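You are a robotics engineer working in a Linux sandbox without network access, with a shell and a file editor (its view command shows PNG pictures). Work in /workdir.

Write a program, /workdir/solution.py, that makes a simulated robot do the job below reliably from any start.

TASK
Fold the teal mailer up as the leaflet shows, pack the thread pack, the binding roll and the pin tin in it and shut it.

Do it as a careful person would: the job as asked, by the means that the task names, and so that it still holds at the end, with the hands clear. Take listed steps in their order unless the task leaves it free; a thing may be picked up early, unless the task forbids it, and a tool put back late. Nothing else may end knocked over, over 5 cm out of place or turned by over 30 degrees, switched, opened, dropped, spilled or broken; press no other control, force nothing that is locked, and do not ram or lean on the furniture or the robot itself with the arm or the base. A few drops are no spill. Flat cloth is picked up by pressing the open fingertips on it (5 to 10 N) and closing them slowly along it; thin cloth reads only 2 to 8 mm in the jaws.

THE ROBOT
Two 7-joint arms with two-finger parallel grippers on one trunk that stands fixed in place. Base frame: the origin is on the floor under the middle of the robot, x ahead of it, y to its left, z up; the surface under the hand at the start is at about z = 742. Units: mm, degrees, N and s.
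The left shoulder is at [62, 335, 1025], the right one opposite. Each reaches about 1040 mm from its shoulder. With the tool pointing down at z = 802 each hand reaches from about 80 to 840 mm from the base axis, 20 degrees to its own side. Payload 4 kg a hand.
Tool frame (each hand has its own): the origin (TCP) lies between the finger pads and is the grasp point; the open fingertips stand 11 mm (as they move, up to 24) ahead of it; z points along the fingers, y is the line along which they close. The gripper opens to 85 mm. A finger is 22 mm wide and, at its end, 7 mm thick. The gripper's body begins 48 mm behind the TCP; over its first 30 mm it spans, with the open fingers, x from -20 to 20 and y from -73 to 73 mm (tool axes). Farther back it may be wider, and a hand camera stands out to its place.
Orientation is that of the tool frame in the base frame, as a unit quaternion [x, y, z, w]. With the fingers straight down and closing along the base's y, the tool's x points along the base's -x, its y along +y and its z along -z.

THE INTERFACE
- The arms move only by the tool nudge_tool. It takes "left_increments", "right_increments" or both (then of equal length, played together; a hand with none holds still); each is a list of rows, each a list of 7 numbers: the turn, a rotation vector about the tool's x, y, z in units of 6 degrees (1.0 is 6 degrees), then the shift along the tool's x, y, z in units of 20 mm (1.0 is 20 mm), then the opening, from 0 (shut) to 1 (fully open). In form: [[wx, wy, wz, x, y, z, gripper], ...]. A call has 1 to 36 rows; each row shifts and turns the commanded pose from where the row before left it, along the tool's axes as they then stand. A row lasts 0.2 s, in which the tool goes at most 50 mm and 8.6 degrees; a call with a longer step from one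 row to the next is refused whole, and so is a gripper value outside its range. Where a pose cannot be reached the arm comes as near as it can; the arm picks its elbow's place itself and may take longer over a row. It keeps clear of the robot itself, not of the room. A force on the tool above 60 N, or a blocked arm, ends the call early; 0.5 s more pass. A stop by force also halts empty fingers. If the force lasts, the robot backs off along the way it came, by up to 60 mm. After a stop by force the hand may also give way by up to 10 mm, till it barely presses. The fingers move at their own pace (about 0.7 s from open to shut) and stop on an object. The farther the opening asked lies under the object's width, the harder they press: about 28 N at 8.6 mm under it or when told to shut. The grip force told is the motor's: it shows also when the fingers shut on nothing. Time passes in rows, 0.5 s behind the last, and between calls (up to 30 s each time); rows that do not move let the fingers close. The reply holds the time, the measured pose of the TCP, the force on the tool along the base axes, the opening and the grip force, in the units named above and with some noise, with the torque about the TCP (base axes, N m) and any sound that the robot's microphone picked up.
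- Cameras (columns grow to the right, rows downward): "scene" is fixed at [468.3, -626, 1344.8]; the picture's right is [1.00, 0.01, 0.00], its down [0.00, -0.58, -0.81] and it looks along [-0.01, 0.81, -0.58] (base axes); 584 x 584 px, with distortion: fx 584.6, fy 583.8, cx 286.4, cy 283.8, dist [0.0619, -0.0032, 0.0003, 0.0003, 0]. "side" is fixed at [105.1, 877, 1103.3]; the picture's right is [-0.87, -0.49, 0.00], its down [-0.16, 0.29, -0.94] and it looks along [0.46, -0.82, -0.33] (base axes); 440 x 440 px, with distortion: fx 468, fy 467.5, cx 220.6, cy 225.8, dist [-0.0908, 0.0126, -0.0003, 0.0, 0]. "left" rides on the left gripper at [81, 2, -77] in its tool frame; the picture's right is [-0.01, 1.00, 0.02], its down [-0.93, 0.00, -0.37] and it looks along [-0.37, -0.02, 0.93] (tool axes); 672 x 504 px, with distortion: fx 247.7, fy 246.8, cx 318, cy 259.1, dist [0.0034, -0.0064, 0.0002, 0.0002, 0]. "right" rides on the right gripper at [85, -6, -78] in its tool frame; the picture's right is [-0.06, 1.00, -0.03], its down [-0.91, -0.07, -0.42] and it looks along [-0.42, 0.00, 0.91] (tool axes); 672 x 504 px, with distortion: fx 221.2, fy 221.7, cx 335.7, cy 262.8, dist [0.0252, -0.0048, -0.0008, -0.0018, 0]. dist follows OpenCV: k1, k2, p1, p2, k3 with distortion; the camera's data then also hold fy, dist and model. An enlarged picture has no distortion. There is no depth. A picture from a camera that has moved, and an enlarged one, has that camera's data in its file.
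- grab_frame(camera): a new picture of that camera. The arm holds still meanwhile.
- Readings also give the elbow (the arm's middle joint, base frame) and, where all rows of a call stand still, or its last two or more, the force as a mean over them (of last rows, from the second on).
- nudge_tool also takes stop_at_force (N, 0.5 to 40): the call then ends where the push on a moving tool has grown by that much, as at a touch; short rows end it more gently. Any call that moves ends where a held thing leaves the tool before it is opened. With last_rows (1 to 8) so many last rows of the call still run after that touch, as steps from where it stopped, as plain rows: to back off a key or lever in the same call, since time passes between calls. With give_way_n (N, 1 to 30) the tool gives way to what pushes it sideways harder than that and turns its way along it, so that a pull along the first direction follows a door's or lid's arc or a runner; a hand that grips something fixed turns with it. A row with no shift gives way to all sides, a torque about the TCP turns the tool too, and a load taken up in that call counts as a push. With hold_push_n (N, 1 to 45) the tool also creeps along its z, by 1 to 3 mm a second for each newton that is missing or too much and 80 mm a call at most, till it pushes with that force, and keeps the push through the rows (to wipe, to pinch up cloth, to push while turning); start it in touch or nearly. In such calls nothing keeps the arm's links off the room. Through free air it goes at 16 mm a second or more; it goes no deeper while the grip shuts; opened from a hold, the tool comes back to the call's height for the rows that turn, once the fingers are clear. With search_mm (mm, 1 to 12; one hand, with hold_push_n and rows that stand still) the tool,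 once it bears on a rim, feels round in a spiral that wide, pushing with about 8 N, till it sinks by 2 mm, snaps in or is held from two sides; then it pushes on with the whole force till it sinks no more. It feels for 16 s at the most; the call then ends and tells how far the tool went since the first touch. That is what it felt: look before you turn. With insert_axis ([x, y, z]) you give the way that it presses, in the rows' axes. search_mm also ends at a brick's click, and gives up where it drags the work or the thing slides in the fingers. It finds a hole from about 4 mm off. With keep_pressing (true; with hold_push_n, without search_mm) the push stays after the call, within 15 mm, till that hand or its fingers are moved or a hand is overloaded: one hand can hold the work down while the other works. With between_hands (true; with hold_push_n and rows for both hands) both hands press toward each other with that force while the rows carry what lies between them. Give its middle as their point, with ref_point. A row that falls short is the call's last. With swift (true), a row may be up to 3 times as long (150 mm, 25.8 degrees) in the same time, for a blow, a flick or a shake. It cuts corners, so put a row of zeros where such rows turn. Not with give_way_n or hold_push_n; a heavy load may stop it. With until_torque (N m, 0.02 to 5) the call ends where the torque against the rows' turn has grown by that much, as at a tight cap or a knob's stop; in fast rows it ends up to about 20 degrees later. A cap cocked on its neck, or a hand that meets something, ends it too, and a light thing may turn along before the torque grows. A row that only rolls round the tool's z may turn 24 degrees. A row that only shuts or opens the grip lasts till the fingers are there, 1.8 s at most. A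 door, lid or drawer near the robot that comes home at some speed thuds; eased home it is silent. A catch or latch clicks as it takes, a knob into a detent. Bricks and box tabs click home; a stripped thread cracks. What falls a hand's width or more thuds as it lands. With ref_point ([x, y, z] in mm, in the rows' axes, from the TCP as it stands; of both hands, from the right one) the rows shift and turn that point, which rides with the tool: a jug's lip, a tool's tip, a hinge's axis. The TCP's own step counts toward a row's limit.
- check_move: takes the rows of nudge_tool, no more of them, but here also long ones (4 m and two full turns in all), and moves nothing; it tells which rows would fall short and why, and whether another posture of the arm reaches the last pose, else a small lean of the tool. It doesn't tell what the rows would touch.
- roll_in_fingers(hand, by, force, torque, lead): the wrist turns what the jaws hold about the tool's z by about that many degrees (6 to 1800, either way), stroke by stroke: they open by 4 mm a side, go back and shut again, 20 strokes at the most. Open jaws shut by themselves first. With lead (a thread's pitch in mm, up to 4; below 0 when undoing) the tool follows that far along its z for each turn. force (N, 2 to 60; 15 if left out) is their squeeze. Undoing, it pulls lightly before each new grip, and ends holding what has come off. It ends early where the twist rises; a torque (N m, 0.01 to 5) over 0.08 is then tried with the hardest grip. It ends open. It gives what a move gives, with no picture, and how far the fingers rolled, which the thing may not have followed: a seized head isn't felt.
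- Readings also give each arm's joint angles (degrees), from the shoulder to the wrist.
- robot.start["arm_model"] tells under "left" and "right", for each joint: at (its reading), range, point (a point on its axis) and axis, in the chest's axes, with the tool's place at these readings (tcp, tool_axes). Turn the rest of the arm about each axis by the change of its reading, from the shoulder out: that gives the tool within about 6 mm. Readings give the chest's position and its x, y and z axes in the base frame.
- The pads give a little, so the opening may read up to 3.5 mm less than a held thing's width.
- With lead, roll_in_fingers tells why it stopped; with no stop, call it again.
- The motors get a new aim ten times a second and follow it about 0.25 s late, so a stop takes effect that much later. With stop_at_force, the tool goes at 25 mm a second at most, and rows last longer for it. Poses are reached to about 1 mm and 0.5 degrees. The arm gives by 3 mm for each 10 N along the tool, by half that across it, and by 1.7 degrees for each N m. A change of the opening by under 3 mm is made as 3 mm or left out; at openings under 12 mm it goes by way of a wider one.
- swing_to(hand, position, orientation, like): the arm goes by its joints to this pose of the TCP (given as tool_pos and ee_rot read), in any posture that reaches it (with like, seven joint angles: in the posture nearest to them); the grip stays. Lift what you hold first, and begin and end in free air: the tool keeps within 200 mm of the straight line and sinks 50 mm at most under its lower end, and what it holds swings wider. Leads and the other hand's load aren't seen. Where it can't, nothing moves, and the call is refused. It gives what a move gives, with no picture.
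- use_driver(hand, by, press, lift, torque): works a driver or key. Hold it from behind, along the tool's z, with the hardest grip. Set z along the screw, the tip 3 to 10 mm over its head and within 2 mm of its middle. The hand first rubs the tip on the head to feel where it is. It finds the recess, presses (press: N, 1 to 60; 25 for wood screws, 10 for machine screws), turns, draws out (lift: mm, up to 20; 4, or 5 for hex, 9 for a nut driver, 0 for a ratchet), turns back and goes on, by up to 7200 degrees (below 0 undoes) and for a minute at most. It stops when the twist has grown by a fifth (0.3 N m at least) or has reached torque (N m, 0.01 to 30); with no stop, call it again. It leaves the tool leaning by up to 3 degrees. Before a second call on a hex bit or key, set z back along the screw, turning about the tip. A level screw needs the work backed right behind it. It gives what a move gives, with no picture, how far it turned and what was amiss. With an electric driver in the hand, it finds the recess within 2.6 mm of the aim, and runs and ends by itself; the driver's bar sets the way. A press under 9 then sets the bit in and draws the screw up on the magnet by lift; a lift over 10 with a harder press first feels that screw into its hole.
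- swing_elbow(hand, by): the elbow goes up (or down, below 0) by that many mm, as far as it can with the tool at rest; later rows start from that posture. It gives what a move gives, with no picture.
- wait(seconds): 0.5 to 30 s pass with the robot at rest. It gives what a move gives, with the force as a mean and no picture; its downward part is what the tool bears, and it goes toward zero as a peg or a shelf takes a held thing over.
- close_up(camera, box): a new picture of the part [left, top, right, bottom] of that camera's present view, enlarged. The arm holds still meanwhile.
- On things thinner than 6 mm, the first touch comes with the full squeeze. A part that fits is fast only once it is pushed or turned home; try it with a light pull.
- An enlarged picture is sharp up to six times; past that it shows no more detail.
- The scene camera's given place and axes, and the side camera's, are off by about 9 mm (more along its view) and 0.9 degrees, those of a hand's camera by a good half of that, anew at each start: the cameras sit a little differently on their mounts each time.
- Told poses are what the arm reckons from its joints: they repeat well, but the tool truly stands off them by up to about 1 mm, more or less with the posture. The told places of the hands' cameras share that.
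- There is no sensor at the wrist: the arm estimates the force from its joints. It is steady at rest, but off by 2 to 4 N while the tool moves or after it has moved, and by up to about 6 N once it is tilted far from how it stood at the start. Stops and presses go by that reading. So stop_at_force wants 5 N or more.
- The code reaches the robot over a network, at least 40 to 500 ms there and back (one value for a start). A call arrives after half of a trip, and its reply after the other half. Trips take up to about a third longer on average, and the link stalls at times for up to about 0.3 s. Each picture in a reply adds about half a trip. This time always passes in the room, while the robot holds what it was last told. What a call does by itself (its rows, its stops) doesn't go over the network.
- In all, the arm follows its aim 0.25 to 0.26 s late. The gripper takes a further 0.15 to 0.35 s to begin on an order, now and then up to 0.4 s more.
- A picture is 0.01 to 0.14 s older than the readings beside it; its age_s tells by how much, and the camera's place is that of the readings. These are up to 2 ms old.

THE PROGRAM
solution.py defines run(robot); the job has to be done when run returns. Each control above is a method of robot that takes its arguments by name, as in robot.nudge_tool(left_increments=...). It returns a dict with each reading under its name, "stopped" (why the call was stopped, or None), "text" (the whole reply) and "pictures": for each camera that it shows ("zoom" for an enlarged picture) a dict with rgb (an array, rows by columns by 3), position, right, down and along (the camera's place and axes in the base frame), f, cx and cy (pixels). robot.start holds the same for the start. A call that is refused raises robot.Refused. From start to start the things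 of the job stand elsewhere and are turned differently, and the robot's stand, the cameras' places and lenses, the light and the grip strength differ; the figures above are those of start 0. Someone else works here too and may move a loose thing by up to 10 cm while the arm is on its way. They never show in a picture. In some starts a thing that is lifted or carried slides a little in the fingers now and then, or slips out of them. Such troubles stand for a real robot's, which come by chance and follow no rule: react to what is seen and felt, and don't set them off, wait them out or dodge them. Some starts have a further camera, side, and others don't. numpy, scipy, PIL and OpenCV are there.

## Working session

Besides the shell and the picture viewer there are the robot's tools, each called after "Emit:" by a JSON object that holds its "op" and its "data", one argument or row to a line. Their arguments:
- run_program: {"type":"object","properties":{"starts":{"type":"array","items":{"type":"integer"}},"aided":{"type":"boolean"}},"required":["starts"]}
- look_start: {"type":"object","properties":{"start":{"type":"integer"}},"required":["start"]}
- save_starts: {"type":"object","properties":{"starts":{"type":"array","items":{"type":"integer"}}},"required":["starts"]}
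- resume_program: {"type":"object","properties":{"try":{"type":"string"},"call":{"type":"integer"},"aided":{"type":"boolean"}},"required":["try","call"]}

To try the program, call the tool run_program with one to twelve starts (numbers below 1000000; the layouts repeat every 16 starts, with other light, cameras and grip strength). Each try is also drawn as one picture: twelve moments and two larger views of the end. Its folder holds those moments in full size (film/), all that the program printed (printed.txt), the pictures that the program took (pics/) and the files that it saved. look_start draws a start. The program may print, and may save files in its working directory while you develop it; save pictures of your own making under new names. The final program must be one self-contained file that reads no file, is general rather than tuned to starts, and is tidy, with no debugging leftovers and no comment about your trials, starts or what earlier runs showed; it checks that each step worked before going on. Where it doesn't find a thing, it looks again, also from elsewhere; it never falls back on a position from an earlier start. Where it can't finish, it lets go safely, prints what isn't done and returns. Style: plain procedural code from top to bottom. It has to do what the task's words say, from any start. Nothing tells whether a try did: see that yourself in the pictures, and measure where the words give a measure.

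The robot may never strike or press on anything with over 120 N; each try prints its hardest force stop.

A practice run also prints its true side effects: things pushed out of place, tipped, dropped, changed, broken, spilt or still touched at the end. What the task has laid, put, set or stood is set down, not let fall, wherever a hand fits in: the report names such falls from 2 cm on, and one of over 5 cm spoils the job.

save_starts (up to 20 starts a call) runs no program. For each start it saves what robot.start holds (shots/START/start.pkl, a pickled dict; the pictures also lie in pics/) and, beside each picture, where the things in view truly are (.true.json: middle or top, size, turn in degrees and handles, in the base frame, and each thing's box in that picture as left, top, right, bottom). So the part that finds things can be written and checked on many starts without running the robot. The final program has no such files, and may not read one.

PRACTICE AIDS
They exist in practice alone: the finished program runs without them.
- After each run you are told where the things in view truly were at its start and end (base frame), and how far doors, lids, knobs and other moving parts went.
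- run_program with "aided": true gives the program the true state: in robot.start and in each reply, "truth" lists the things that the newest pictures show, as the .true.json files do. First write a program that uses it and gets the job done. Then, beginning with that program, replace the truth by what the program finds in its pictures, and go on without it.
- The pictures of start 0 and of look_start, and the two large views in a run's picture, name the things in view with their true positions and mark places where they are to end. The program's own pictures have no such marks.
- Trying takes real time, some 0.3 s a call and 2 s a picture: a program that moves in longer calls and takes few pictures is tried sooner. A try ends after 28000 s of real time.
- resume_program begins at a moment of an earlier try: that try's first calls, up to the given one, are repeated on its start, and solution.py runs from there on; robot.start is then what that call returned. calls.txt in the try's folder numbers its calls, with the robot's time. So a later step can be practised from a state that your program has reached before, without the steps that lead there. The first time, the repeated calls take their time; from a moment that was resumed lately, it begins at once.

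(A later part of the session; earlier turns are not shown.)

Emit:
{"op": "run_program", "data": {
  "starts": [97,106,112,117,120,126],
  "aided": true
}}

```text
start 97: the program ran to its end; ended at 212 s after 134 calls; force stops 0; side effects: none; picture: runs/044_start97/film.png
truly, at the start (base frame, mm): teal mailer middle [460.0, 225.0, 751.0], turned -78.0 degrees; thread pack middle [643.0, -171.0, 768.0], turned -175.0 degrees; teal mailer inside top [464.0, 225.0, 753.0], turned -78.0 degrees; binding roll middle [655.0, -231.0, 768.0], turned 104.0 degrees; pin tin middle [641.0, -81.0, 763.0], turned -148.0 degrees; teal mailer back wall middle [547.0, 242.0, 751.0], turned to -0.0 degrees (shut 90.0, open 0.0); teal mailer right back ear middle [570.0, 123.0, 751.0], turned to 0.0 degrees (shut 90.0, open 0.0); teal mailer right outer wall middle [485.0, 99.0, 751.0], turned to -0.0 degrees (shut 90.0, open 0.0); order tray middle [647.0, -162.0, 756.0], turned -167.0 degrees; teal mailer front wall middle [373.0, 207.0, 751.0], turned to -0.0 degrees (shut 90.0, open 0.0); teal mailer right wall top middle [492.0, 67.0, 751.0], turned to 0.0 degrees (shut 90.0, open 0.0); teal mailer lid middle [632.0, 260.0, 751.0], turned to -0.0 degrees (shut 90.0, open 0.0); teal mailer left back ear middle [521.0, 361.0, 751.0], turned to 0.0 degrees (shut 90.0, open 0.0); teal mailer right front ear middle [399.0, 89.0, 751.0], turned to -0.0 degrees (shut 90.0, open 0.0); teal mailer left outer wall middle [434.0, 350.0, 751.0], turned to -0.0 degrees (shut 90.0, open 0.0); teal mailer right lid wing middle [655.0, 153.0, 751.0], turned to 0.0 degrees (shut 90.0, open 0.0)
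truly, at the end (base frame, mm): teal mailer middle [524.0, 232.0, 751.0], turned -75.0 degrees; thread pack middle [643.0, -171.0, 768.0], turned -175.0 degrees; teal mailer inside top [528.0, 234.0, 753.0], turned -75.0 degrees; binding roll middle [655.0, -231.0, 768.0], turned 104.0 degrees; pin tin middle [641.0, -81.0, 763.0], turned -148.0 degrees; teal mailer left inner wall middle [473.0, 419.0, 751.0], turned to -0.0 degrees (shut 90.0, open 0.0); teal mailer left wall top middle [481.0, 388.0, 751.0], turned to -0.0 degrees (shut 90.0, open 0.0); teal mailer right inner wall middle [575.0, 46.0, 751.0], turned to 0.0 degrees (shut 90.0, open 0.0); teal mailer right front ear middle [472.0, 93.0, 752.0], turned to 0.0 degrees (shut 90.0, open 0.0); teal mailer right wall top middle [566.0, 77.0, 751.0], turned to 0.0 degrees (shut 90.0, open 0.0); teal mailer left outer wall middle [490.0, 356.0, 751.0], turned to 0.0 degrees (shut 90.0, open 0.0); teal mailer left back ear middle [576.0, 372.0, 751.0], turned to 0.1 degrees (shut 90.0, open 0.0); teal mailer right outer wall middle [558.0, 109.0, 751.0], turned to 0.0 degrees (shut 90.0, open 0.0); order tray middle [647.0, -162.0, 756.0], turned -167.0 degrees; teal mailer left front ear middle [408.0, 326.0, 752.0], turned to 0.0 degrees (shut 90.0, open 0.0); teal mailer left lid wing middle [665.0, 384.0, 751.0], turned to 0.0 degrees (shut 90.0, open 0.0)
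truly, parts that move: teal mailer back wall turns from 90 (shut) to 0 (open) degrees: -0 at the start, -0 to -0 on the way, -0 at the end; teal mailer right back ear turns from 90 (shut) to 0 (open) degrees: 0 at the start, 0 to 0 on the way, 0 at the end; teal mailer right outer wall turns from 90 (shut) to 0 (open) degrees: -0 at the start, -0 to 0.2 on the way, 0 at the end; teal mailer front wall turns from 90 (shut) to 0 (open) degrees: -0 at the start, -0 to 1.2 on the way, 1.2 at the end; teal mailer right wall top turns from 90 (shut) to 0 (open) degrees: 0 at the start, 0 to 0 on the way, 0 at the end; teal mailer lid turns from 90 (shut) to 0 (open) degrees: -0 at the start, -0 to -0 on the way, -0 at the end; teal mailer left back ear turns from 90 (shut) to 0 (open) degrees: 0 at the start, 0 to 0.1 on the way, 0.1 at the end; teal mailer right front ear turns from 90 (shut) to 0 (open) degrees: -0 at the start, -0 to -0 on the way, 0 at the end
Stopped: it did not hold after 5 tries. Not done: lift the front wall, fold the front wall, lift the back wall, bring the mailer within reach, fold the back wall, bring the mailer to the work place, fold the left ears, fold the right ears, fold the left side, press the left tabs home, fold the right side, press the right tabs home, pack the thread pack, pack the pin tin, pack the binding roll, fold the right wing, fold the left wing, fold the tuck flap, shut the lid, press the lid home.

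start 106: the program ran to its end; ended at 236 s after 138 calls; force stops 0; side effects: none; picture: runs/044_start106/film.png
truly, at the start (base frame, mm): teal mailer middle [413.0, 226.0, 743.0], turned -99.0 degrees; thread pack middle [560.0, -183.0, 759.0], turned 26.0 degrees; teal mailer inside top [417.0, 226.0, 744.0], turned -99.0 degrees; binding roll middle [567.0, -251.0, 759.0], turned -147.0 degrees; pin tin middle [572.0, -58.0, 756.0], turned 1.0 degrees; order tray middle [566.0, -155.0, 747.0], turned -175.0 degrees; teal mailer back wall middle [501.0, 212.0, 743.0], turned to -0.0 degrees (shut 90.0, open 0.0); teal mailer lid middle [587.0, 199.0, 743.0], turned to -0.0 degrees (shut 90.0, open 0.0); teal mailer right back ear middle [481.0, 93.0, 743.0], turned to 0.0 degrees (shut 90.0, open 0.0); teal mailer right lid wing middle [571.0, 91.0, 743.0], turned to 0.0 degrees (shut 90.0, open 0.0); teal mailer left back ear middle [519.0, 332.0, 743.0], turned to 0.0 degrees (shut 90.0, open 0.0); teal mailer left lid wing middle [605.0, 306.0, 743.0], turned to 0.0 degrees (shut 90.0, open 0.0); teal mailer right outer wall middle [393.0, 100.0, 743.0], turned to -0.0 degrees (shut 90.0, open 0.0); teal mailer tuck flap middle [669.0, 185.0, 743.0], turned to -0.0 degrees (shut 90.0, open 0.0); teal mailer left outer wall middle [434.0, 353.0, 743.0], turned to -0.0 degrees (shut 90.0, open 0.0); teal mailer right wall top middle [388.0, 67.0, 743.0], turned to 0.0 degrees (shut 90.0, open 0.0)
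truly, at the end (base frame, mm): teal mailer middle [467.0, 217.0, 743.0], turned -93.0 degrees; thread pack middle [560.0, -183.0, 759.0], turned 26.0 degrees; teal mailer inside top [471.0, 217.0, 744.0], turned -93.0 degrees; binding roll middle [567.0, -251.0, 759.0], turned -147.0 degrees; pin tin middle [572.0, -58.0, 756.0], turned 1.0 degrees; teal mailer right inner wall middle [457.0, 24.0, 743.0], turned to 0.0 degrees (shut 90.0, open 0.0); teal mailer left inner wall middle [477.0, 410.0, 743.0], turned to -0.0 degrees (shut 90.0, open 0.0); teal mailer right wall top middle [459.0, 57.0, 743.0], turned to -0.0 degrees (shut 90.0, open 0.0); teal mailer left wall top middle [475.0, 378.0, 743.0], turned to 0.0 degrees (shut 90.0, open 0.0); order tray middle [566.0, -155.0, 747.0], turned -175.0 degrees; teal mailer right outer wall middle [461.0, 89.0, 743.0], turned to 0.0 degrees (shut 90.0, open 0.0); teal mailer left outer wall middle [473.0, 345.0, 743.0], turned to 0.0 degrees (shut 90.0, open 0.0); teal mailer left front ear middle [386.0, 343.0, 743.0], turned to 0.1 degrees (shut 90.0, open 0.0); teal mailer right front ear middle [374.0, 101.0, 743.0], turned to 0.0 degrees (shut 90.0, open 0.0); teal mailer right back ear middle [548.0, 92.0, 743.0], turned to 0.0 degrees (shut 90.0, open 0.0); teal mailer left back ear middle [560.0, 334.0, 743.0], turned to 0.1 degrees (shut 90.0, open 0.0)
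truly, parts that move: teal mailer back wall turns from 90 (shut) to 0 (open) degrees: -0 at the start, -0 to -0 on the way, -0 at the end; teal mailer lid turns from 90 (shut) to 0 (open) degrees: -0 at the start, -0 to -0 on the way, 0 at the end; teal mailer right back ear turns from 90 (shut) to 0 (open) degrees: 0 at the start, 0 to 0 on the way, 0 at the end; teal mailer right lid wing turns from 90 (shut) to 0 (open) degrees: 0 at the start, 0 to 0 on the way, 0 at the end; teal mailer left back ear turns from 90 (shut) to 0 (open) degrees: 0 at the start, 0 to 0.1 on the way, 0.1 at the end; teal mailer left lid wing turns from 90 (shut) to 0 (open) degrees: 0 at the start, 0 to 0 on the way, 0 at the end; teal mailer right outer wall turns from 90 (shut) to 0 (open) degrees: -0 at the start, -0 to 0.2 on the way, 0 at the end; teal mailer tuck flap turns from 90 (shut) to 0 (open) degrees: -0 at the start, -0 to -0 on the way, -0 at the end
Stopped: it did not hold after 5 tries. Not done: lift the front wall, fold the front wall, lift the back wall, bring the mailer within reach, fold the back wall, bring the mailer to the work place, fold the left ears, fold the right ears, fold the left side, press the left tabs home, fold the right side, press the right tabs home, pack the thread pack, pack the pin tin, pack the binding roll, fold the right wing, fold the left wing, fold the tuck flap, shut the lid, press the lid home.

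start 112: the program ran to its end; ended at 287 s after 142 calls; force stops 0; side effects: none; picture: runs/044_start112/film.png
truly, at the start (base frame, mm): teal mailer middle [373.0, 242.0, 744.0], turned -93.0 degrees; thread pack middle [588.0, -123.0, 760.0], turned -33.0 degrees; teal mailer inside top [377.0, 242.0, 745.0], turned -93.0 degrees; binding roll middle [605.0, -203.0, 760.0], turned 21.0 degrees; pin tin middle [566.0, -18.0, 757.0], turned -5.0 degrees; teal mailer left lid wing middle [556.0, 340.0, 744.0], turned to 0.0 degrees (shut 90.0, open 0.0); order tray middle [596.0, -107.0, 748.0], turned -162.0 degrees; teal mailer left back ear middle [468.0, 358.0, 744.0], turned to 0.0 degrees (shut 90.0, open 0.0); teal mailer lid middle [548.0, 232.0, 744.0], turned to -0.0 degrees (shut 90.0, open 0.0); teal mailer tuck flap middle [632.0, 227.0, 744.0], turned to -0.0 degrees (shut 90.0, open 0.0); teal mailer back wall middle [462.0, 237.0, 744.0], turned to -0.0 degrees (shut 90.0, open 0.0); mailer leaflet middle [826.0, 225.0, 875.0], turned -74.0 degrees; teal mailer left outer wall middle [381.0, 370.0, 744.0], turned to -0.0 degrees (shut 90.0, open 0.0); teal mailer left wall top middle [383.0, 403.0, 744.0], turned to 0.0 degrees (shut 90.0, open 0.0); teal mailer left inner wall middle [385.0, 435.0, 744.0], turned to 0.0 degrees (shut 90.0, open 0.0); teal mailer right lid wing middle [543.0, 123.0, 744.0], turned to 0.0 degrees (shut 90.0, open 0.0)
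truly, at the end (base frame, mm): teal mailer middle [421.0, 241.0, 744.0], turned -86.0 degrees; thread pack middle [588.0, -123.0, 760.0], turned -33.0 degrees; teal mailer inside top [425.0, 241.0, 745.0], turned -86.0 degrees; binding roll middle [605.0, -203.0, 760.0], turned 21.0 degrees; pin tin middle [566.0, -18.0, 757.0], turned -5.0 degrees; teal mailer left inner wall middle [407.0, 433.0, 744.0], turned to 0.0 degrees (shut 90.0, open 0.0); teal mailer right inner wall middle [434.0, 48.0, 744.0], turned to 0.0 degrees (shut 90.0, open 0.0); teal mailer left wall top middle [409.0, 401.0, 744.0], turned to 0.0 degrees (shut 90.0, open 0.0); teal mailer right wall top middle [432.0, 80.0, 744.0], turned to -0.0 degrees (shut 90.0, open 0.0); teal mailer right outer wall middle [430.0, 113.0, 744.0], turned to 0.0 degrees (shut 90.0, open 0.0); teal mailer left outer wall middle [412.0, 368.0, 744.0], turned to 0.0 degrees (shut 90.0, open 0.0); teal mailer right front ear middle [342.0, 114.0, 744.0], turned to 0.0 degrees (shut 90.0, open 0.0); teal mailer left front ear middle [325.0, 355.0, 744.0], turned to 0.0 degrees (shut 90.0, open 0.0); teal mailer left back ear middle [499.0, 368.0, 744.0], turned to 0.0 degrees (shut 90.0, open 0.0); teal mailer right back ear middle [516.0, 126.0, 744.0], turned to 0.0 degrees (shut 90.0, open 0.0); order tray middle [596.0, -107.0, 748.0], turned -162.0 degrees
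truly, parts that move: teal mailer left lid wing turns from 90 (shut) to 0 (open) degrees: 0 at the start, 0 to 0 on the way, 0 at the end; teal mailer left back ear turns from 90 (shut) to 0 (open) degrees: 0 at the start, 0 to 0 on the way, 0 at the end; teal mailer lid turns from 90 (shut) to 0 (open) degrees: -0 at the start, -0 to -0 on the way, 0 at the end; teal mailer tuck flap turns from 90 (shut) to 0 (open) degrees: -0 at the start, -0 to -0 on the way, -0 at the end; teal mailer back wall turns from 90 (shut) to 0 (open) degrees: -0 at the start, -0 to -0 on the way, -0 at the end; teal mailer left outer wall turns from 90 (shut) to 0 (open) degrees: -0 at the start, -0 to -0 on the way, 0 at the end; teal mailer left wall top turns from 90 (shut) to 0 (open) degrees: 0 at the start, 0 to 0 on the way, 0 at the end; teal mailer left inner wall turns from 90 (shut) to 0 (open) degrees: 0 at the start, 0 to 0 on the way, 0 at the end
Stopped: it did not hold after 5 tries. Not done: lift the front wall, fold the front wall, lift the back wall, bring the mailer within reach, fold the back wall, bring the mailer to the work place, fold the left ears, fold the right ears, fold the left side, press the left tabs home, fold the right side, press the right tabs home, pack the thread pack, pack the pin tin, pack the binding roll, fold the right wing, fold the left wing, fold the tuck flap, shut the lid, press the lid home.

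start 117: the program ran to its end; ended at 254 s after 140 calls; force stops 0; side effects: none; picture: runs/044_start117/film.png
truly, at the start (base frame, mm): teal mailer middle [504.0, 264.0, 741.0], turned -95.0 degrees; thread pack middle [571.0, -193.0, 757.0], turned 55.0 degrees; teal mailer inside top [508.0, 264.0, 742.0], turned -95.0 degrees; binding roll middle [632.0, -238.0, 759.0], turned -116.0 degrees; pin tin middle [504.0, -144.0, 753.0], turned -132.0 degrees; teal mailer right outer wall middle [492.0, 137.0, 741.0], turned to -0.0 degrees (shut 90.0, open 0.0); teal mailer front wall middle [416.0, 272.0, 741.0], turned to 0.0 degrees (shut 90.0, open 0.0); teal mailer back wall middle [592.0, 256.0, 741.0], turned to -0.0 degrees (shut 90.0, open 0.0); teal mailer right wall top middle [490.0, 104.0, 741.0], turned to 0.0 degrees (shut 90.0, open 0.0); teal mailer right front ear middle [406.0, 151.0, 741.0], turned to -0.0 degrees (shut 90.0, open 0.0); teal mailer right back ear middle [580.0, 136.0, 741.0], turned to 0.0 degrees (shut 90.0, open 0.0); teal mailer right inner wall middle [487.0, 72.0, 741.0], turned to 0.0 degrees (shut 90.0, open 0.0); order tray middle [565.0, -187.0, 745.0], turned -142.0 degrees; teal mailer left outer wall middle [515.0, 392.0, 741.0], turned to -0.0 degrees (shut 90.0, open 0.0); teal mailer lid middle [678.0, 249.0, 741.0], turned to -0.0 degrees (shut 90.0, open 0.0); teal mailer right lid wing middle [670.0, 140.0, 741.0], turned to 0.0 degrees (shut 90.0, open 0.0)
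truly, at the end (base frame, mm): teal mailer middle [554.0, 262.0, 741.0], turned -87.0 degrees; thread pack middle [571.0, -193.0, 757.0], turned 55.0 degrees; teal mailer inside top [558.0, 262.0, 742.0], turned -87.0 degrees; binding roll middle [632.0, -238.0, 759.0], turned -116.0 degrees; pin tin middle [504.0, -144.0, 753.0], turned -132.0 degrees; teal mailer left inner wall middle [542.0, 454.0, 741.0], turned to 0.0 degrees (shut 90.0, open 0.0); teal mailer right inner wall middle [566.0, 69.0, 741.0], turned to 0.0 degrees (shut 90.0, open 0.0); teal mailer left wall top middle [544.0, 422.0, 741.0], turned to 0.0 degrees (shut 90.0, open 0.0); teal mailer right wall top middle [564.0, 101.0, 741.0], turned to 0.0 degrees (shut 90.0, open 0.0); teal mailer left outer wall middle [546.0, 389.0, 741.0], turned to 0.0 degrees (shut 90.0, open 0.0); teal mailer right outer wall middle [562.0, 134.0, 741.0], turned to 0.0 degrees (shut 90.0, open 0.0); order tray middle [565.0, -187.0, 745.0], turned -142.0 degrees; teal mailer right front ear middle [474.0, 136.0, 741.0], turned to 0.0 degrees (shut 90.0, open 0.0); teal mailer left front ear middle [460.0, 377.0, 741.0], turned to 0.0 degrees (shut 90.0, open 0.0); teal mailer left back ear middle [634.0, 388.0, 741.0], turned to 0.0 degrees (shut 90.0, open 0.0); teal mailer right back ear middle [648.0, 146.0, 741.0], turned to 0.0 degrees (shut 90.0, open 0.0)
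truly, parts that move: teal mailer right outer wall turns from 90 (shut) to 0 (open) degrees: -0 at the start, -0 to -0 on the way, 0 at the end; teal mailer front wall turns from 90 (shut) to 0 (open) degrees: 0 at the start, 0 to 0.8 on the way, 0.8 at the end; teal mailer back wall turns from 90 (shut) to 0 (open) degrees: -0 at the start, -0 to -0 on the way, -0 at the end; teal mailer right wall top turns from 90 (shut) to 0 (open) degrees: 0 at the start, 0 to 0 on the way, 0 at the end; teal mailer right front ear turns from 90 (shut) to 0 (open) degrees: -0 at the start, -0 to -0 on the way, 0 at the end; teal mailer right back ear turns from 90 (shut) to 0 (open) degrees: 0 at the start, 0 to 0 on the way, 0 at the end; teal mailer right inner wall turns from 90 (shut) to 0 (open) degrees: 0 at the start, 0 to 0 on the way, 0 at the end; teal mailer left outer wall turns from 90 (shut) to 0 (open) degrees: -0 at the start, -0 to -0 on the way, 0 at the end
Stopped: it did not hold after 5 tries. Not done: lift the front wall, fold the front wall, lift the back wall, bring the mailer within reach, fold the back wall, bring the mailer to the work place, fold the left ears, fold the right ears, fold the left side, press the left tabs home, fold the right side, press the right tabs home, pack the thread pack, pack the pin tin, pack the binding roll, fold the right wing, fold the left wing, fold the tuck flap, shut the lid, press the lid home.

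start 120: the program ran to its end; ended at 213 s after 140 calls; force stops 0; side effects: none; picture: runs/044_start120/film.png
truly, at the start (base frame, mm): teal mailer middle [464.0, 245.0, 736.0], turned -113.0 degrees; thread pack middle [501.0, -150.0, 752.0], turned -41.0 degrees; teal mailer inside top [467.0, 243.0, 738.0], turned -113.0 degrees; binding roll middle [543.0, -82.0, 754.0], turned 30.0 degrees; pin tin middle [462.0, -234.0, 749.0], turned -32.0 degrees; order tray middle [499.0, -159.0, 741.0], turned -22.0 degrees; teal mailer left back ear middle [591.0, 323.0, 736.0], turned to 0.0 degrees (shut 90.0, open 0.0); teal mailer left outer wall middle [513.0, 363.0, 736.0], turned to -0.0 degrees (shut 90.0, open 0.0); teal mailer back wall middle [545.0, 211.0, 736.0], turned to -0.0 degrees (shut 90.0, open 0.0); teal mailer left wall top middle [525.0, 393.0, 736.0], turned to 0.0 degrees (shut 90.0, open 0.0); teal mailer left lid wing middle [668.0, 277.0, 736.0], turned to 0.0 degrees (shut 90.0, open 0.0); teal mailer left inner wall middle [538.0, 423.0, 736.0], turned to 0.0 degrees (shut 90.0, open 0.0); teal mailer lid middle [626.0, 177.0, 736.0], turned to -0.0 degrees (shut 90.0, open 0.0); teal mailer left front ear middle [430.0, 390.0, 736.0], turned to -0.0 degrees (shut 90.0, open 0.0); teal mailer front wall middle [382.0, 279.0, 736.0], turned to 0.0 degrees (shut 90.0, open 0.0); teal mailer right back ear middle [497.0, 100.0, 736.0], turned to 0.0 degrees (shut 90.0, open 0.0)
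truly, at the end (base frame, mm): teal mailer middle [506.0, 227.0, 736.0], turned -106.0 degrees; thread pack middle [501.0, -150.0, 752.0], turned -41.0 degrees; teal mailer inside top [510.0, 226.0, 738.0], turned -106.0 degrees; binding roll middle [543.0, -82.0, 754.0], turned 30.0 degrees; pin tin middle [462.0, -234.0, 749.0], turned -32.0 degrees; teal mailer right inner wall middle [453.0, 42.0, 736.0], turned to 0.0 degrees (shut 90.0, open 0.0); order tray middle [499.0, -159.0, 741.0], turned -22.0 degrees; teal mailer right wall top middle [462.0, 73.0, 736.0], turned to -0.0 degrees (shut 90.0, open 0.0); teal mailer left inner wall middle [559.0, 413.0, 736.0], turned to 0.0 degrees (shut 90.0, open 0.0); teal mailer left front ear middle [455.0, 368.0, 737.0], turned to 0.0 degrees (shut 90.0, open 0.0); teal mailer left wall top middle [550.0, 382.0, 736.0], turned to 0.0 degrees (shut 90.0, open 0.0); teal mailer right outer wall middle [471.0, 104.0, 736.0], turned to 0.0 degrees (shut 90.0, open 0.0); teal mailer right back ear middle [556.0, 87.0, 736.0], turned to 0.0 degrees (shut 90.0, open 0.0); teal mailer left outer wall middle [541.0, 351.0, 736.0], turned to 0.0 degrees (shut 90.0, open 0.0); teal mailer right front ear middle [389.0, 135.0, 737.0], turned to -0.0 degrees (shut 90.0, open 0.0); teal mailer right lid wing middle [646.0, 74.0, 736.0], turned to 0.0 degrees (shut 90.0, open 0.0)
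truly, parts that move: teal mailer left back ear turns from 90 (shut) to 0 (open) degrees: 0 at the start, 0 to 0 on the way, 0 at the end; teal mailer left outer wall turns from 90 (shut) to 0 (open) degrees: -0 at the start, -0 to -0 on the way, 0 at the end; teal mailer back wall turns from 90 (shut) to 0 (open) degrees: -0 at the start, -0 to -0 on the way, -0 at the end; teal mailer left wall top turns from 90 (shut) to 0 (open) degrees: 0 at the start, 0 to 0 on the way, 0 at the end; teal mailer left lid wing turns from 90 (shut) to 0 (open) degrees: 0 at the start, 0 to 0 on the way, 0 at the end; teal mailer left inner wall turns from 90 (shut) to 0 (open) degrees: 0 at the start, 0 to 0 on the way, 0 at the end; teal mailer lid turns from 90 (shut) to 0 (open) degrees: -0 at the start, -0 to -0 on the way, 0 at the end; teal mailer left front ear turns from 90 (shut) to 0 (open) degrees: -0 at the start, -0 to -0 on the way, 0 at the end
Stopped: it did not hold after 5 tries. Not done: lift the front wall, fold the front wall, lift the back wall, bring the mailer within reach, fold the back wall, bring the mailer to the work place, fold the left ears, fold the right ears, fold the left side, press the left tabs home, fold the right side, press the right tabs home, pack the thread pack, pack the pin tin, pack the binding roll, fold the right wing, fold the left wing, fold the tuck flap, shut the lid, press the lid home.

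start 126: the program ran to its end; ended at 286 s after 141 calls; force stops 0; side effects: none; picture: runs/044_start126/film.png
truly, at the start (base frame, mm): teal mailer middle [429.0, 46.0, 751.0], turned -58.0 degrees; thread pack middle [541.0, -284.0, 766.0], turned -114.0 degrees; teal mailer inside top [432.0, 48.0, 752.0], turned -58.0 degrees; binding roll middle [474.0, -287.0, 769.0], turned 25.0 degrees; pin tin middle [629.0, -303.0, 763.0], turned -27.0 degrees; teal mailer back wall middle [504.0, 93.0, 751.0], turned to -0.0 degrees (shut 90.0, open 0.0); teal mailer right back ear middle [567.0, -11.0, 751.0], turned to 0.0 degrees (shut 90.0, open 0.0); teal mailer lid middle [578.0, 139.0, 751.0], turned to -0.0 degrees (shut 90.0, open 0.0); teal mailer right lid wing middle [636.0, 47.0, 751.0], turned to 0.0 degrees (shut 90.0, open 0.0); teal mailer right outer wall middle [496.0, -63.0, 751.0], turned to -0.0 degrees (shut 90.0, open 0.0); teal mailer right wall top middle [514.0, -91.0, 751.0], turned to 0.0 degrees (shut 90.0, open 0.0); order tray middle [549.0, -275.0, 755.0], turned 83.0 degrees; mailer leaflet middle [811.0, 93.0, 882.0], turned -96.0 degrees; teal mailer tuck flap middle [648.0, 183.0, 751.0], turned to -0.0 degrees (shut 90.0, open 0.0); teal mailer left back ear middle [439.0, 195.0, 751.0], turned to 0.0 degrees (shut 90.0, open 0.0); teal mailer right inner wall middle [531.0, -118.0, 751.0], turned to 0.0 degrees (shut 90.0, open 0.0)
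truly, at the end (base frame, mm): teal mailer middle [464.0, 75.0, 751.0], turned -53.0 degrees; thread pack middle [541.0, -284.0, 766.0], turned -114.0 degrees; teal mailer inside top [468.0, 77.0, 752.0], turned -53.0 degrees; binding roll middle [474.0, -287.0, 769.0], turned 25.0 degrees; pin tin middle [629.0, -303.0, 763.0], turned -27.0 degrees; order tray middle [549.0, -275.0, 755.0], turned 83.0 degrees; teal mailer left back ear middle [460.0, 224.0, 751.0], turned to 0.0 degrees (shut 90.0, open 0.0); teal mailer left lid wing middle [539.0, 268.0, 751.0], turned to 0.0 degrees (shut 90.0, open 0.0); teal mailer right front ear middle [469.0, -74.0, 751.0], turned to -0.0 degrees (shut 90.0, open 0.0); teal mailer left inner wall middle [347.0, 228.0, 751.0], turned to 0.0 degrees (shut 90.0, open 0.0); teal mailer left wall top middle [367.0, 203.0, 751.0], turned to 0.0 degrees (shut 90.0, open 0.0); teal mailer left outer wall middle [387.0, 176.0, 751.0], turned to 0.0 degrees (shut 90.0, open 0.0); teal mailer right inner wall middle [582.0, -79.0, 751.0], turned to 0.0 degrees (shut 90.0, open 0.0); teal mailer right wall top middle [562.0, -53.0, 751.0], turned to -0.0 degrees (shut 90.0, open 0.0); teal mailer right outer wall middle [542.0, -27.0, 751.0], turned to 0.0 degrees (shut 90.0, open 0.0); teal mailer lid middle [604.0, 181.0, 751.0], turned to 0.0 degrees (shut 90.0, open 0.0)
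truly, parts that move: teal mailer back wall turns from 90 (shut) to 0 (open) degrees: -0 at the start, -0 to -0 on the way, -0 at the end; teal mailer right back ear turns from 90 (shut) to 0 (open) degrees: 0 at the start, 0 to 0.1 on the way, 0 at the end; teal mailer lid turns from 90 (shut) to 0 (open) degrees: -0 at the start, -0 to -0 on the way, 0 at the end; teal mailer right lid wing turns from 90 (shut) to 0 (open) degrees: 0 at the start, 0 to 0 on the way, 0 at the end; teal mailer right outer wall turns from 90 (shut) to 0 (open) degrees: -0 at the start, -0 to -0 on the way, 0 at the end; teal mailer right wall top turns from 90 (shut) to 0 (open) degrees: 0 at the start, 0 to 0 on the way, -0 at the end; teal mailer tuck flap turns from 90 (shut) to 0 (open) degrees: -0 at the start, -0 to -0 on the way, -0 at the end; teal mailer left back ear turns from 90 (shut) to 0 (open) degrees: 0 at the start, 0 to 0 on the way, 0 at the end
Stopped: it did not hold after 5 tries. Not done: lift the front wall, fold the front wall, lift the back wall, bring the mailer within reach, fold the back wall, bring the mailer to the work place, fold the left ears, fold the right ears, fold the left side, press the left tabs home, fold the right side, press the right tabs home, pack the thread pack, pack the pin tin, pack the binding roll, fold the right wing, fold the left wing, fold the tuck flap, shut the lid, press the lid home.
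```

```bash
cd /workdir && W=150 ./lg '044*' '== .* [1-9] call|>>|heard|Error|OOR'
```

```text
# 044_start106
== start_front_wall 1 call 50
== start_front_wall 2 call 71
== start_front_wall 3 call 91
== start_front_wall 4 call 112
>> Stopped: it did not hold after 5 tries. Not done: lift the front wall, fold the front wall, lift the back wall, bring the mailer within reach, fold
# 044_start112
== start_front_wall 1 call 53
== start_front_wall 2 call 73
== start_front_wall 3 call 95
== start_front_wall 4 call 116
>> Stopped: it did not hold after 5 tries. Not done: lift the front wall, fold the front wall, lift the back wall, bring the mailer within reach, fold
# 044_start117
== start_front_wall 1 call 51
== start_front_wall 2 call 72
== start_front_wall 3 call 92
== start_front_wall 4 call 113
>> Stopped: it did not hold after 5 tries. Not done: lift the front wall, fold the front wall, lift the back wall, bring the mailer within reach, fold
# 044_start120
== start_front_wall 1 call 52
== start_front_wall 2 call 72
== start_front_wall 3 call 92
== start_front_wall 4 call 112
>> Stopped: it did not hold after 5 tries. Not done: lift the front wall, fold the front wall, lift the back wall, bring the mailer within reach, fold
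# 044_start126
== start_front_wall 1 call 54
== start_front_wall 2 call 75
== start_front_wall 3 call 95
== start_front_wall 4 call 115
>> Stopped: it did not hold after 5 tries. Not done: lift the front wall, fold the front wall, lift the back wall, bring the mailer within reach, fold
# 044_start97
== start_front_wall 1 call 50
== start_front_wall 2 call 68
== start_front_wall 3 call 88
== start_front_wall 4 call 108
>> Stopped: it did not hold after 5 tries. Not done: lift the front wall, fold the front wall, lift the back wall, bring the mailer within reach, fold
```

```bash
cd /workdir && W=170 ./lg '044_start126' | head -80; wc -l src/*.py
```

```text
# 044_start126
travel t20 | x=429 y=46 yaw=32
thing binding roll [-138.  -306.4   20. ] 173 [52.0, 52.0, 31.0] 0 age 0
thing thread pack [ -79.6 -339.3   17. ] 34 [79.0, 39.0, 27.0] 0 age 0
thing pin tin [ -14.9 -402.    14. ] 121 [64.0, 41.0, 19.0] 0 age 0
== start_front_wall 0 call 32
press_down t76 l[15,-30,9] f[6,7,33] w86 |
locate t79 l[15,-30,9] f[6,7,33] w86 |
   ! ["stopped in row 4 (right hand): the force on the tool changed by as much as was asked; the commanded pose now lies on the row's lin"]
start_front_ t89 r[-90,-50,2] f[-15,-2,22] w56 |
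start_front_ t93 r[-106,-51,72] f[0,-1,-0] w52 | x=436 y=51
   LIMIT left [ -59.  107. -131.  112.   60.   90.   30.]
   LIMIT left [ -59.  110. -130.  114.   61.   91.   31.]
== start_front_wall 1 call 54
press_down t118 l[13,-29,9] f[2,7,36] w86 |
locate t120 l[14,-29,9] f[2,7,35] w86 |
   ! ["stopped in row 4 (right hand): the force on the tool changed by as much as was asked; the commanded pose now lies on the row's lin"]
start_front_ t133 r[-90,-48,2] f[-16,-2,22] w55 |
start_front_ t137 r[-107,-49,72] f[0,-1,-0] w52 | x=445 y=56
   LIMIT left [ -59.  106. -130.  110.   59.   91.   32.]
   LIMIT left [ -59.  109. -129.  112.   61.   91.   32.]
== start_front_wall 2 call 75
press_down t162 l[14,-30,9] f[4,5,37] w86 |
locate t164 l[14,-30,9] f[4,5,37] w86 |
   ! ["stopped in row 4 (right hand): the force on the tool changed by as much as was asked; the commanded pose now lies on the row's lin"]
start_front_ t176 r[-86,-48,2] f[-13,1,18] w55 | x=448 y=58
start_front_ t180 r[-105,-49,73] f[0,-0,-1] w52 | x=453 y=63 yaw=35
   LIMIT left [ -60.  106. -128.  109.   59.   90.   34.]
   LIMIT left [ -60.  108. -128.  110.   61.   90.   35.]
== start_front_wall 3 call 95
press_down t204 l[14,-30,8] f[3,6,36] w86 |
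locate t207 l[14,-30,8] f[3,6,36] w86 |
   ! ["stopped in row 4 (right hand): the force on the tool changed by as much as was asked; the commanded pose now lies on the row's lin"]
start_front_ t218 r[-89,-49,2] f[-16,-2,21] w56 |
start_front_ t222 r[-107,-50,73] f[0,-0,-0] w52 | x=458 y=67
   LIMIT left [ -60.  106. -126.  108.   60.   90.   37.]
== start_front_wall 4 call 115
press_down t247 l[14,-31,8] f[2,4,36] w86 |
locate t250 l[14,-31,8] f[2,4,35] w86 |
   ! ["stopped in row 4 (right hand): the force on the tool changed by as much as was asked; the commanded pose now lies on the row's lin"]
start_front_ t260 r[-88,-51,2] f[-14,-2,19] w55 |
start_front_ t264 r[-105,-52,72] f[0,-0,-1] w51 | x=464 y=75 yaw=38
   LIMIT left [ -60.  107. -127.  107.   61.   91.   37.]
>> Stopped: it did not hold after 5 tries. Not done: lift the front wall, fold the front wall, lift the back wall, bring the mailer within reach, fold the back wall, brin
  263 src/a_head.py
   53 src/b0_model.py
  357 src/c_fold.py
  123 src/d_pack.py
  122 src/e_lid.py
   80 src/f_main.py
  998 total
```

```bash
cd /workdir && cat src/a_head.py src/b0_model.py
```

```text
"""Fold the teal mailer, pack the binding roll, the pin tin and the thread pack in it, and shut it.

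Lengths are in mm, angles in degrees. Places on the mailer are given in its own frame:
the origin is on the table under the middle of its floor, u runs toward the lid,
v to the left and z up. A waypoint is (TCP, rotation, opening) in the base frame.
"""
import re
from contextlib import suppress
from functools import partial
from types import SimpleNamespace

import cv2
import numpy as np
from scipy.optimize import least_squares
from scipy.spatial.transform import Rotation

U, V, Z = np.eye(3)
HANDS = ('left', 'right')
SIDE = {'left': 1, 'right': -1}
OTHER = {'left': 'right', 'right': 'left'}
SHOULDER = {'left': np.array([62, 335, 1025.0]), 'right': np.array([62, -335, 1025.0])}
POSTURE = {'left': [-82, 55, -78, 83, 2, 90, 98], 'right': [-51, 41, -83, 112, -14, 39, 77]}
ELBOW_HEIGHT = {'left': 1160, 'right': 1240}
HALF = 1.35  # half the thickness of the board
TRIES = 5

job = SimpleNamespace()  # the robot, its last readings and the poses it was last told
box = SimpleNamespace()  # the mailer as last seen: origin, yaw and the angle of each crease


class Trouble(Exception):
    """A step cannot go on as planned."""


def vec(*values):
    return np.array(values, float)


def cos(degrees):
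    return np.cos(np.radians(degrees))


def sin(degrees):
    return np.sin(np.radians(degrees))


def unit(vectors):
    return vectors / (np.linalg.norm(vectors, axis=-1, keepdims=True) + 1e-12)


def about(axis, degrees):
    return Rotation.from_rotvec(axis * np.radians(degrees))


def bearing(direction):
    return np.degrees(np.arctan2(direction[1], direction[0]))


def to_base(points):
    return box.origin + about(Z, box.yaw).apply(points)


def to_box(points):
    return about(Z, -box.yaw).apply(points - box.origin)


# ---------------------------------------------------------------- moving the hands

def note(reply):
    """Keep the readings of a reply and count the clicks that it heard."""
    job.readings.update(reply)
    job.clicks += sum(line.count('click') for line in reply['text'].splitlines() if 'heard' in line)
    return reply


def measured(hand):
    return (vec(*job.readings[hand + '_tool_pos']), Rotation.from_quat(job.readings[hand + '_ee_rot']),
            job.told[hand][2])


def push_on(hand):
    """The upward force on a hand."""
    return job.readings[hand + '_contact_force'][2]


def tips_ahead(width):
    """How far the fingertips stand ahead of the TCP at this opening."""
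    return np.sqrt(57.5 ** 2 - (width / 2 - 5.5) ** 2) - 33


def pointing(along, camera_side):
    z = unit(along)
    x = unit(camera_side - z * (z @ camera_side))
    return Rotation.from_matrix(np.c_[x, np.cross(z, x), z])


def attitude(hand, back, out, spin):
    """A hand that leans toward the lid by `back` and to its own side by `out`.

    Its camera faces the lid at spin 0, the other hand at spin 90 and the front at spin 180.
    """
    up = unit(vec(np.tan(np.radians(back)), SIDE[hand] * np.tan(np.radians(out)), 1))
    lean = about(unit(np.cross(Z, up)), np.degrees(np.arccos(min(1, up[2]))))
    return lean * about(Z, -SIDE[hand] * spin) * about(U, 180)


def tips_at(point, turn, width=0, pad=None):
    """The waypoint with the fingertips' middle at a point of the mailer's frame.

    With `pad`, the tip of the pad that lies in that direction is put there instead.
    """
    offset = vec(0, 0 if pad is None else np.sign(turn.apply(V) @ pad) * width / 2, tips_ahead(width))
    return to_base(vec(*point) - turn.apply(offset)), about(Z, box.yaw) * turn, width


def finger_extent(turn, direction):
    """How far the shut fingertips reach from their middle in a direction."""
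    return np.abs(turn.inv().apply(direction)) @ vec(11, 7, 0)


def shifted(waypoint, by=(0, 0, 0), width=None):
    tcp, turn, old_width = waypoint
    return tcp + about(Z, box.yaw).apply(vec(*by)), turn, old_width if width is None else width


def swung(waypoint, pivot, axis, degrees):
    """A waypoint turned about a line of the mailer's frame."""
    turn, centre = about(about(Z, box.yaw).apply(axis), degrees), to_base(vec(*pivot))
    return centre + turn.apply(waypoint[0] - centre), turn * waypoint[1], waypoint[2]


def strain(hand, waypoints):
    """By how much the wrist would come too near to the shoulder, too far from it or too far across."""
    wrists = np.array([tcp - turn.apply(310 * Z) for tcp, turn, _ in waypoints])
    spans = np.linalg.norm(wrists - SHOULDER[hand], axis=1)
    return max(0, 275 - spans.min(), spans.max() - 710, np.max(-SIDE[hand] * wrists[:, 1]) - 175)


def easiest(hand, options, path_of):
    """The first of the options whose path strains the arm least."""
    return min(options, key=lambda option: strain(hand, path_of(option)))


def lean_to_reach(hand, point):
    return easiest(hand, range(0, 31, 3), lambda out: [tips_at(point, attitude(hand, 0, out, 0))])


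def row_between(a, b):
    turn = np.degrees((a[1].inv() * b[1]).as_rotvec()) / 6
    shift = a[1].inv().apply(b[0] - a[0]) / 20
    return [float(x) for x in (*turn, *shift, np.clip(b[2] / 85, 0, 1))]


def between(a, b, share):
    turn = Rotation.from_rotvec((a[1].inv() * b[1]).as_rotvec() * share)
    return a[0] + (b[0] - a[0]) * share, a[1] * turn, a[2] + (b[2] - a[2]) * share


def apart(a, b):
    return np.linalg.norm(a[0] - b[0]), np.degrees((a[1].inv() * b[1]).magnitude())


def move(step=35, **paths):
    """Take one hand or both through their waypoints, by at most `step` mm a row."""
    goals = [{**job.told, **dict(zip(paths, poses))} for poses in zip(*paths.values())]
    hands, hitches = list(paths), 0
    while goals:
        rows = [dict(job.told)]
        for goal in goals:
            last = rows[-1]
            count = int(np.ceil(max(1, np.max([apart(last[hand], goal[hand]) for hand in HANDS] / vec(step, 8)))))
            rows += [{hand: between(last[hand], goal[hand], (k + 1) / count) for hand in HANDS} for k in range(count)]
        rows, goals = rows[:37], rows[37:]
        reply = note(job.robot.nudge_tool(**{
            hand + '_increments': [row_between(a[hand], b[hand]) for a, b in zip(rows, rows[1:])] for hand in hands}))
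        job.told.update(rows[-1])
        if reply['stopped'] or 'out of reach' in reply['text']:
            hands = HANDS if reply['stopped'] else hands  # a stop also slackens the hand that holds the work
            job.told.update({hand: measured(hand) for hand in hands})
            gaps = [max(sum(apart(job.told[hand], row[hand])) for hand in paths) for row in rows]
            hitches += 1
            # Card that springs out from between the pads ends a call, but does no harm.
            short = np.array(re.findall(r'short by ([\d.]+) mm and ([\d.]+)', reply['text']), float)
            harmless = 'left the tool' in reply['text'] or (not reply['stopped'] and (short < 4.5).all())
            if not harmless or hitches > 5:
                raise Trouble(reply['stopped'] or 'a hand could not reach')
            if reply['stopped']:
                goals = rows[int(np.argmin(gaps)):] + goals


def travel(**paths):
    """Move through free air, and make sure that the hands stand where they were sent."""
    for _ in range(3):
        move(**paths)
        paths = {hand: path[-1:] for hand, path in paths.items()
                 if (apart(measured(hand), path[-1]) > vec(2, 1)).any()}
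        if not paths:
            return
        job.told.update({hand: measured(hand) for hand in paths})


def set_jaws(hand, width):
    move(**{hand: [shifted(job.told[hand], width=width)] * 3})


def feel_toward(hand, waypoint, force):
    """Go slowly to a waypoint, or till the hand meets something; tells how far short it stopped."""
    count = int(np.clip(apart(job.told[hand], waypoint)[0] / 5, 1, 36))
    poses = [between(job.told[hand], waypoint, k / count) for k in range(count + 1)]
    rows = [row_between(a, b) for a, b in zip(poses, poses[1:])]
    reply = note(job.robot.nudge_tool(stop_at_force=force, **{hand + '_increments': rows}))
    job.told[hand] = measured(hand) if reply['stopped'] else waypoint
    return apart(job.told[hand], waypoint)[0]


def lookout(hand, away=230, height=170, out=52, spin=90):
    """A waypoint, clear of the mailer, from which a hand's camera sees all of it."""
    place = vec(max(box.origin[0] - 20, 400), box.origin[1] + SIDE[hand] * away, box.origin[2] + height)
    return place, attitude(hand, 0, out, spin), 85


def set_elbow(hand, height):
    by = height - job.readings[hand + '_elbow'][2]
    if abs(by) > 15:
        with suppress(job.robot.Refused):
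            note(job.robot.swing_elbow(hand=hand, by=float(by)))


def clear_hands():
    """Bring both hands to their lookouts, with the elbows out, which leaves the wrists room to turn."""
    travel(**{hand: [lookout(hand)] for hand in HANDS})
    for hand in HANDS:
        set_elbow(hand, ELBOW_HEIGHT[hand])


def take_posture():
    """Swing both arms, high over the table, into a posture with the elbows out and the wrists unwound."""
    waiting = list(HANDS)
    for away in (260, 300, 360):
        for hand in tuple(waiting):
            tcp, turn, _ = lookout(hand, away, 310)
            with suppress(job.robot.Refused):
                reply = note(job.robot.swing_to(hand=hand, position=tcp.tolist(),
                                                orientation=turn.as_quat().tolist(), like=POSTURE[hand]))
                job.told[hand] = measured(hand)
                if not reply['stopped']:
                    waiting.remove(hand)
    clear_hands()


def let_go():
    """Set down what is carried, open the hands and draw them back and up."""
    if job.carrying:
        feel_toward('right', shifted(job.told['right'], -110 * Z), 6)
        job.carrying = False
    for hand in (OTHER[job.holder], job.holder):
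        job.told[hand] = tcp, turn, width = measured(hand)
        back = tcp - turn.apply(70 * Z), turn, min(85, width + 20)
        for path in ([(tcp, *back[1:])] * 3, [back], [shifted(back, max(0, 250 - to_box(back[0])[2]) * Z)]):
            with suppress(Trouble):
                move(**{hand: path})


# ---------------------------------------------------------------- what the things look like

def arc(u, v, radius, start, end, count=5):
    return [(u + radius * cos(a), v + radius * sin(a)) for a in np.linspace(start, end, count)]


def mirrored(half):
    return half + [(u, -v) for u, v in half[::-1]]


def blank_panels():
    """The blank's panels: the panel each hangs on, a point and the axis of its crease, and its flat outline."""
    panels = {
        'floor': (None, (0, 0), Z, mirrored([(-59, 98), (59, 98)])),
        'front': ('floor', (-59, 0), V, mirrored(arc(-118.5, 0, 11, 15, 90, 3) + [(-118.5, 95), (-59, 95)])),
        'back': ('floor', (59, 0), -V, mirrored([(59, 95), (118, 95)])),
        'lid': ('back', (118, 0), -V, mirrored([(118, 87), (232.5, 87)])),
        'tuck': ('lid', (232.5, 0), -V, mirrored([(232.5, 83)] + arc(263.5, 61, 22, 90, 0))),
    }
    ear = [(61.5, 94.6), (61.5, 147), (65, 150), (100, 150), (114, 125), (115.5, 94.6)]
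    wing = [(120.5, 87), (122, 95), (128, 106), (140, 119), (160, 133), (185, 140), (208, 138), (225.5, 87)]
    for hand, side in SIDE.items():
        for name, parent, outline in (
                ('front ear', 'front', [(-u, v) for u, v in ear[::-1]]),
                ('back ear', 'back', ear),
                ('outer', 'floor', [(-59, 98), (-60.3, 106), (-60.3, 157), (60.3, 157), (60.3, 106), (59, 98)]),
                ('top', hand + ' outer', [(-56, 157), (-56, 163.8), (56, 163.8), (56, 157)]),
                ('inner', hand + ' top', [(-56, 163.8), (-53.5, 221), (53.5, 221), (56, 163.8)]),
                ('wing', 'lid', wing)):
            panels[f'{hand} {name}'] = (parent, (0, side * outline[0][1]), side * U,
                                        [(u, side * v) for u, v in outline[::side]])
    return panels


PANELS = blank_panels()
CREASES = list(PANELS)[1:]

# Per thing: its usual size, the side of the box that it goes to, and how far the hand that holds it leans.
THINGS = {
    'thread pack': SimpleNamespace(size=vec(85, 42, 28), side=1, lean=6),
    'pin tin': SimpleNamespace(size=vec(62, 40, 20), side=-1, lean=6),
    'binding roll': SimpleNamespace(size=vec(50, 50, 30), side=0, lean=0),
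}


def thing_corners(name, thing):
    if name == 'binding roll':
        rim = np.array(arc(0, 0, thing.size[1] / 2, 0, 345, 24))
    else:
        rim = np.array(mirrored([(-1, 1), (1, 1)])) * thing.size[:2] / 2
    return thing.middle + about(Z, thing.yaw).apply([(*point, up * thing.size[2] / 2) for point in rim for up in (1, -1)])
```

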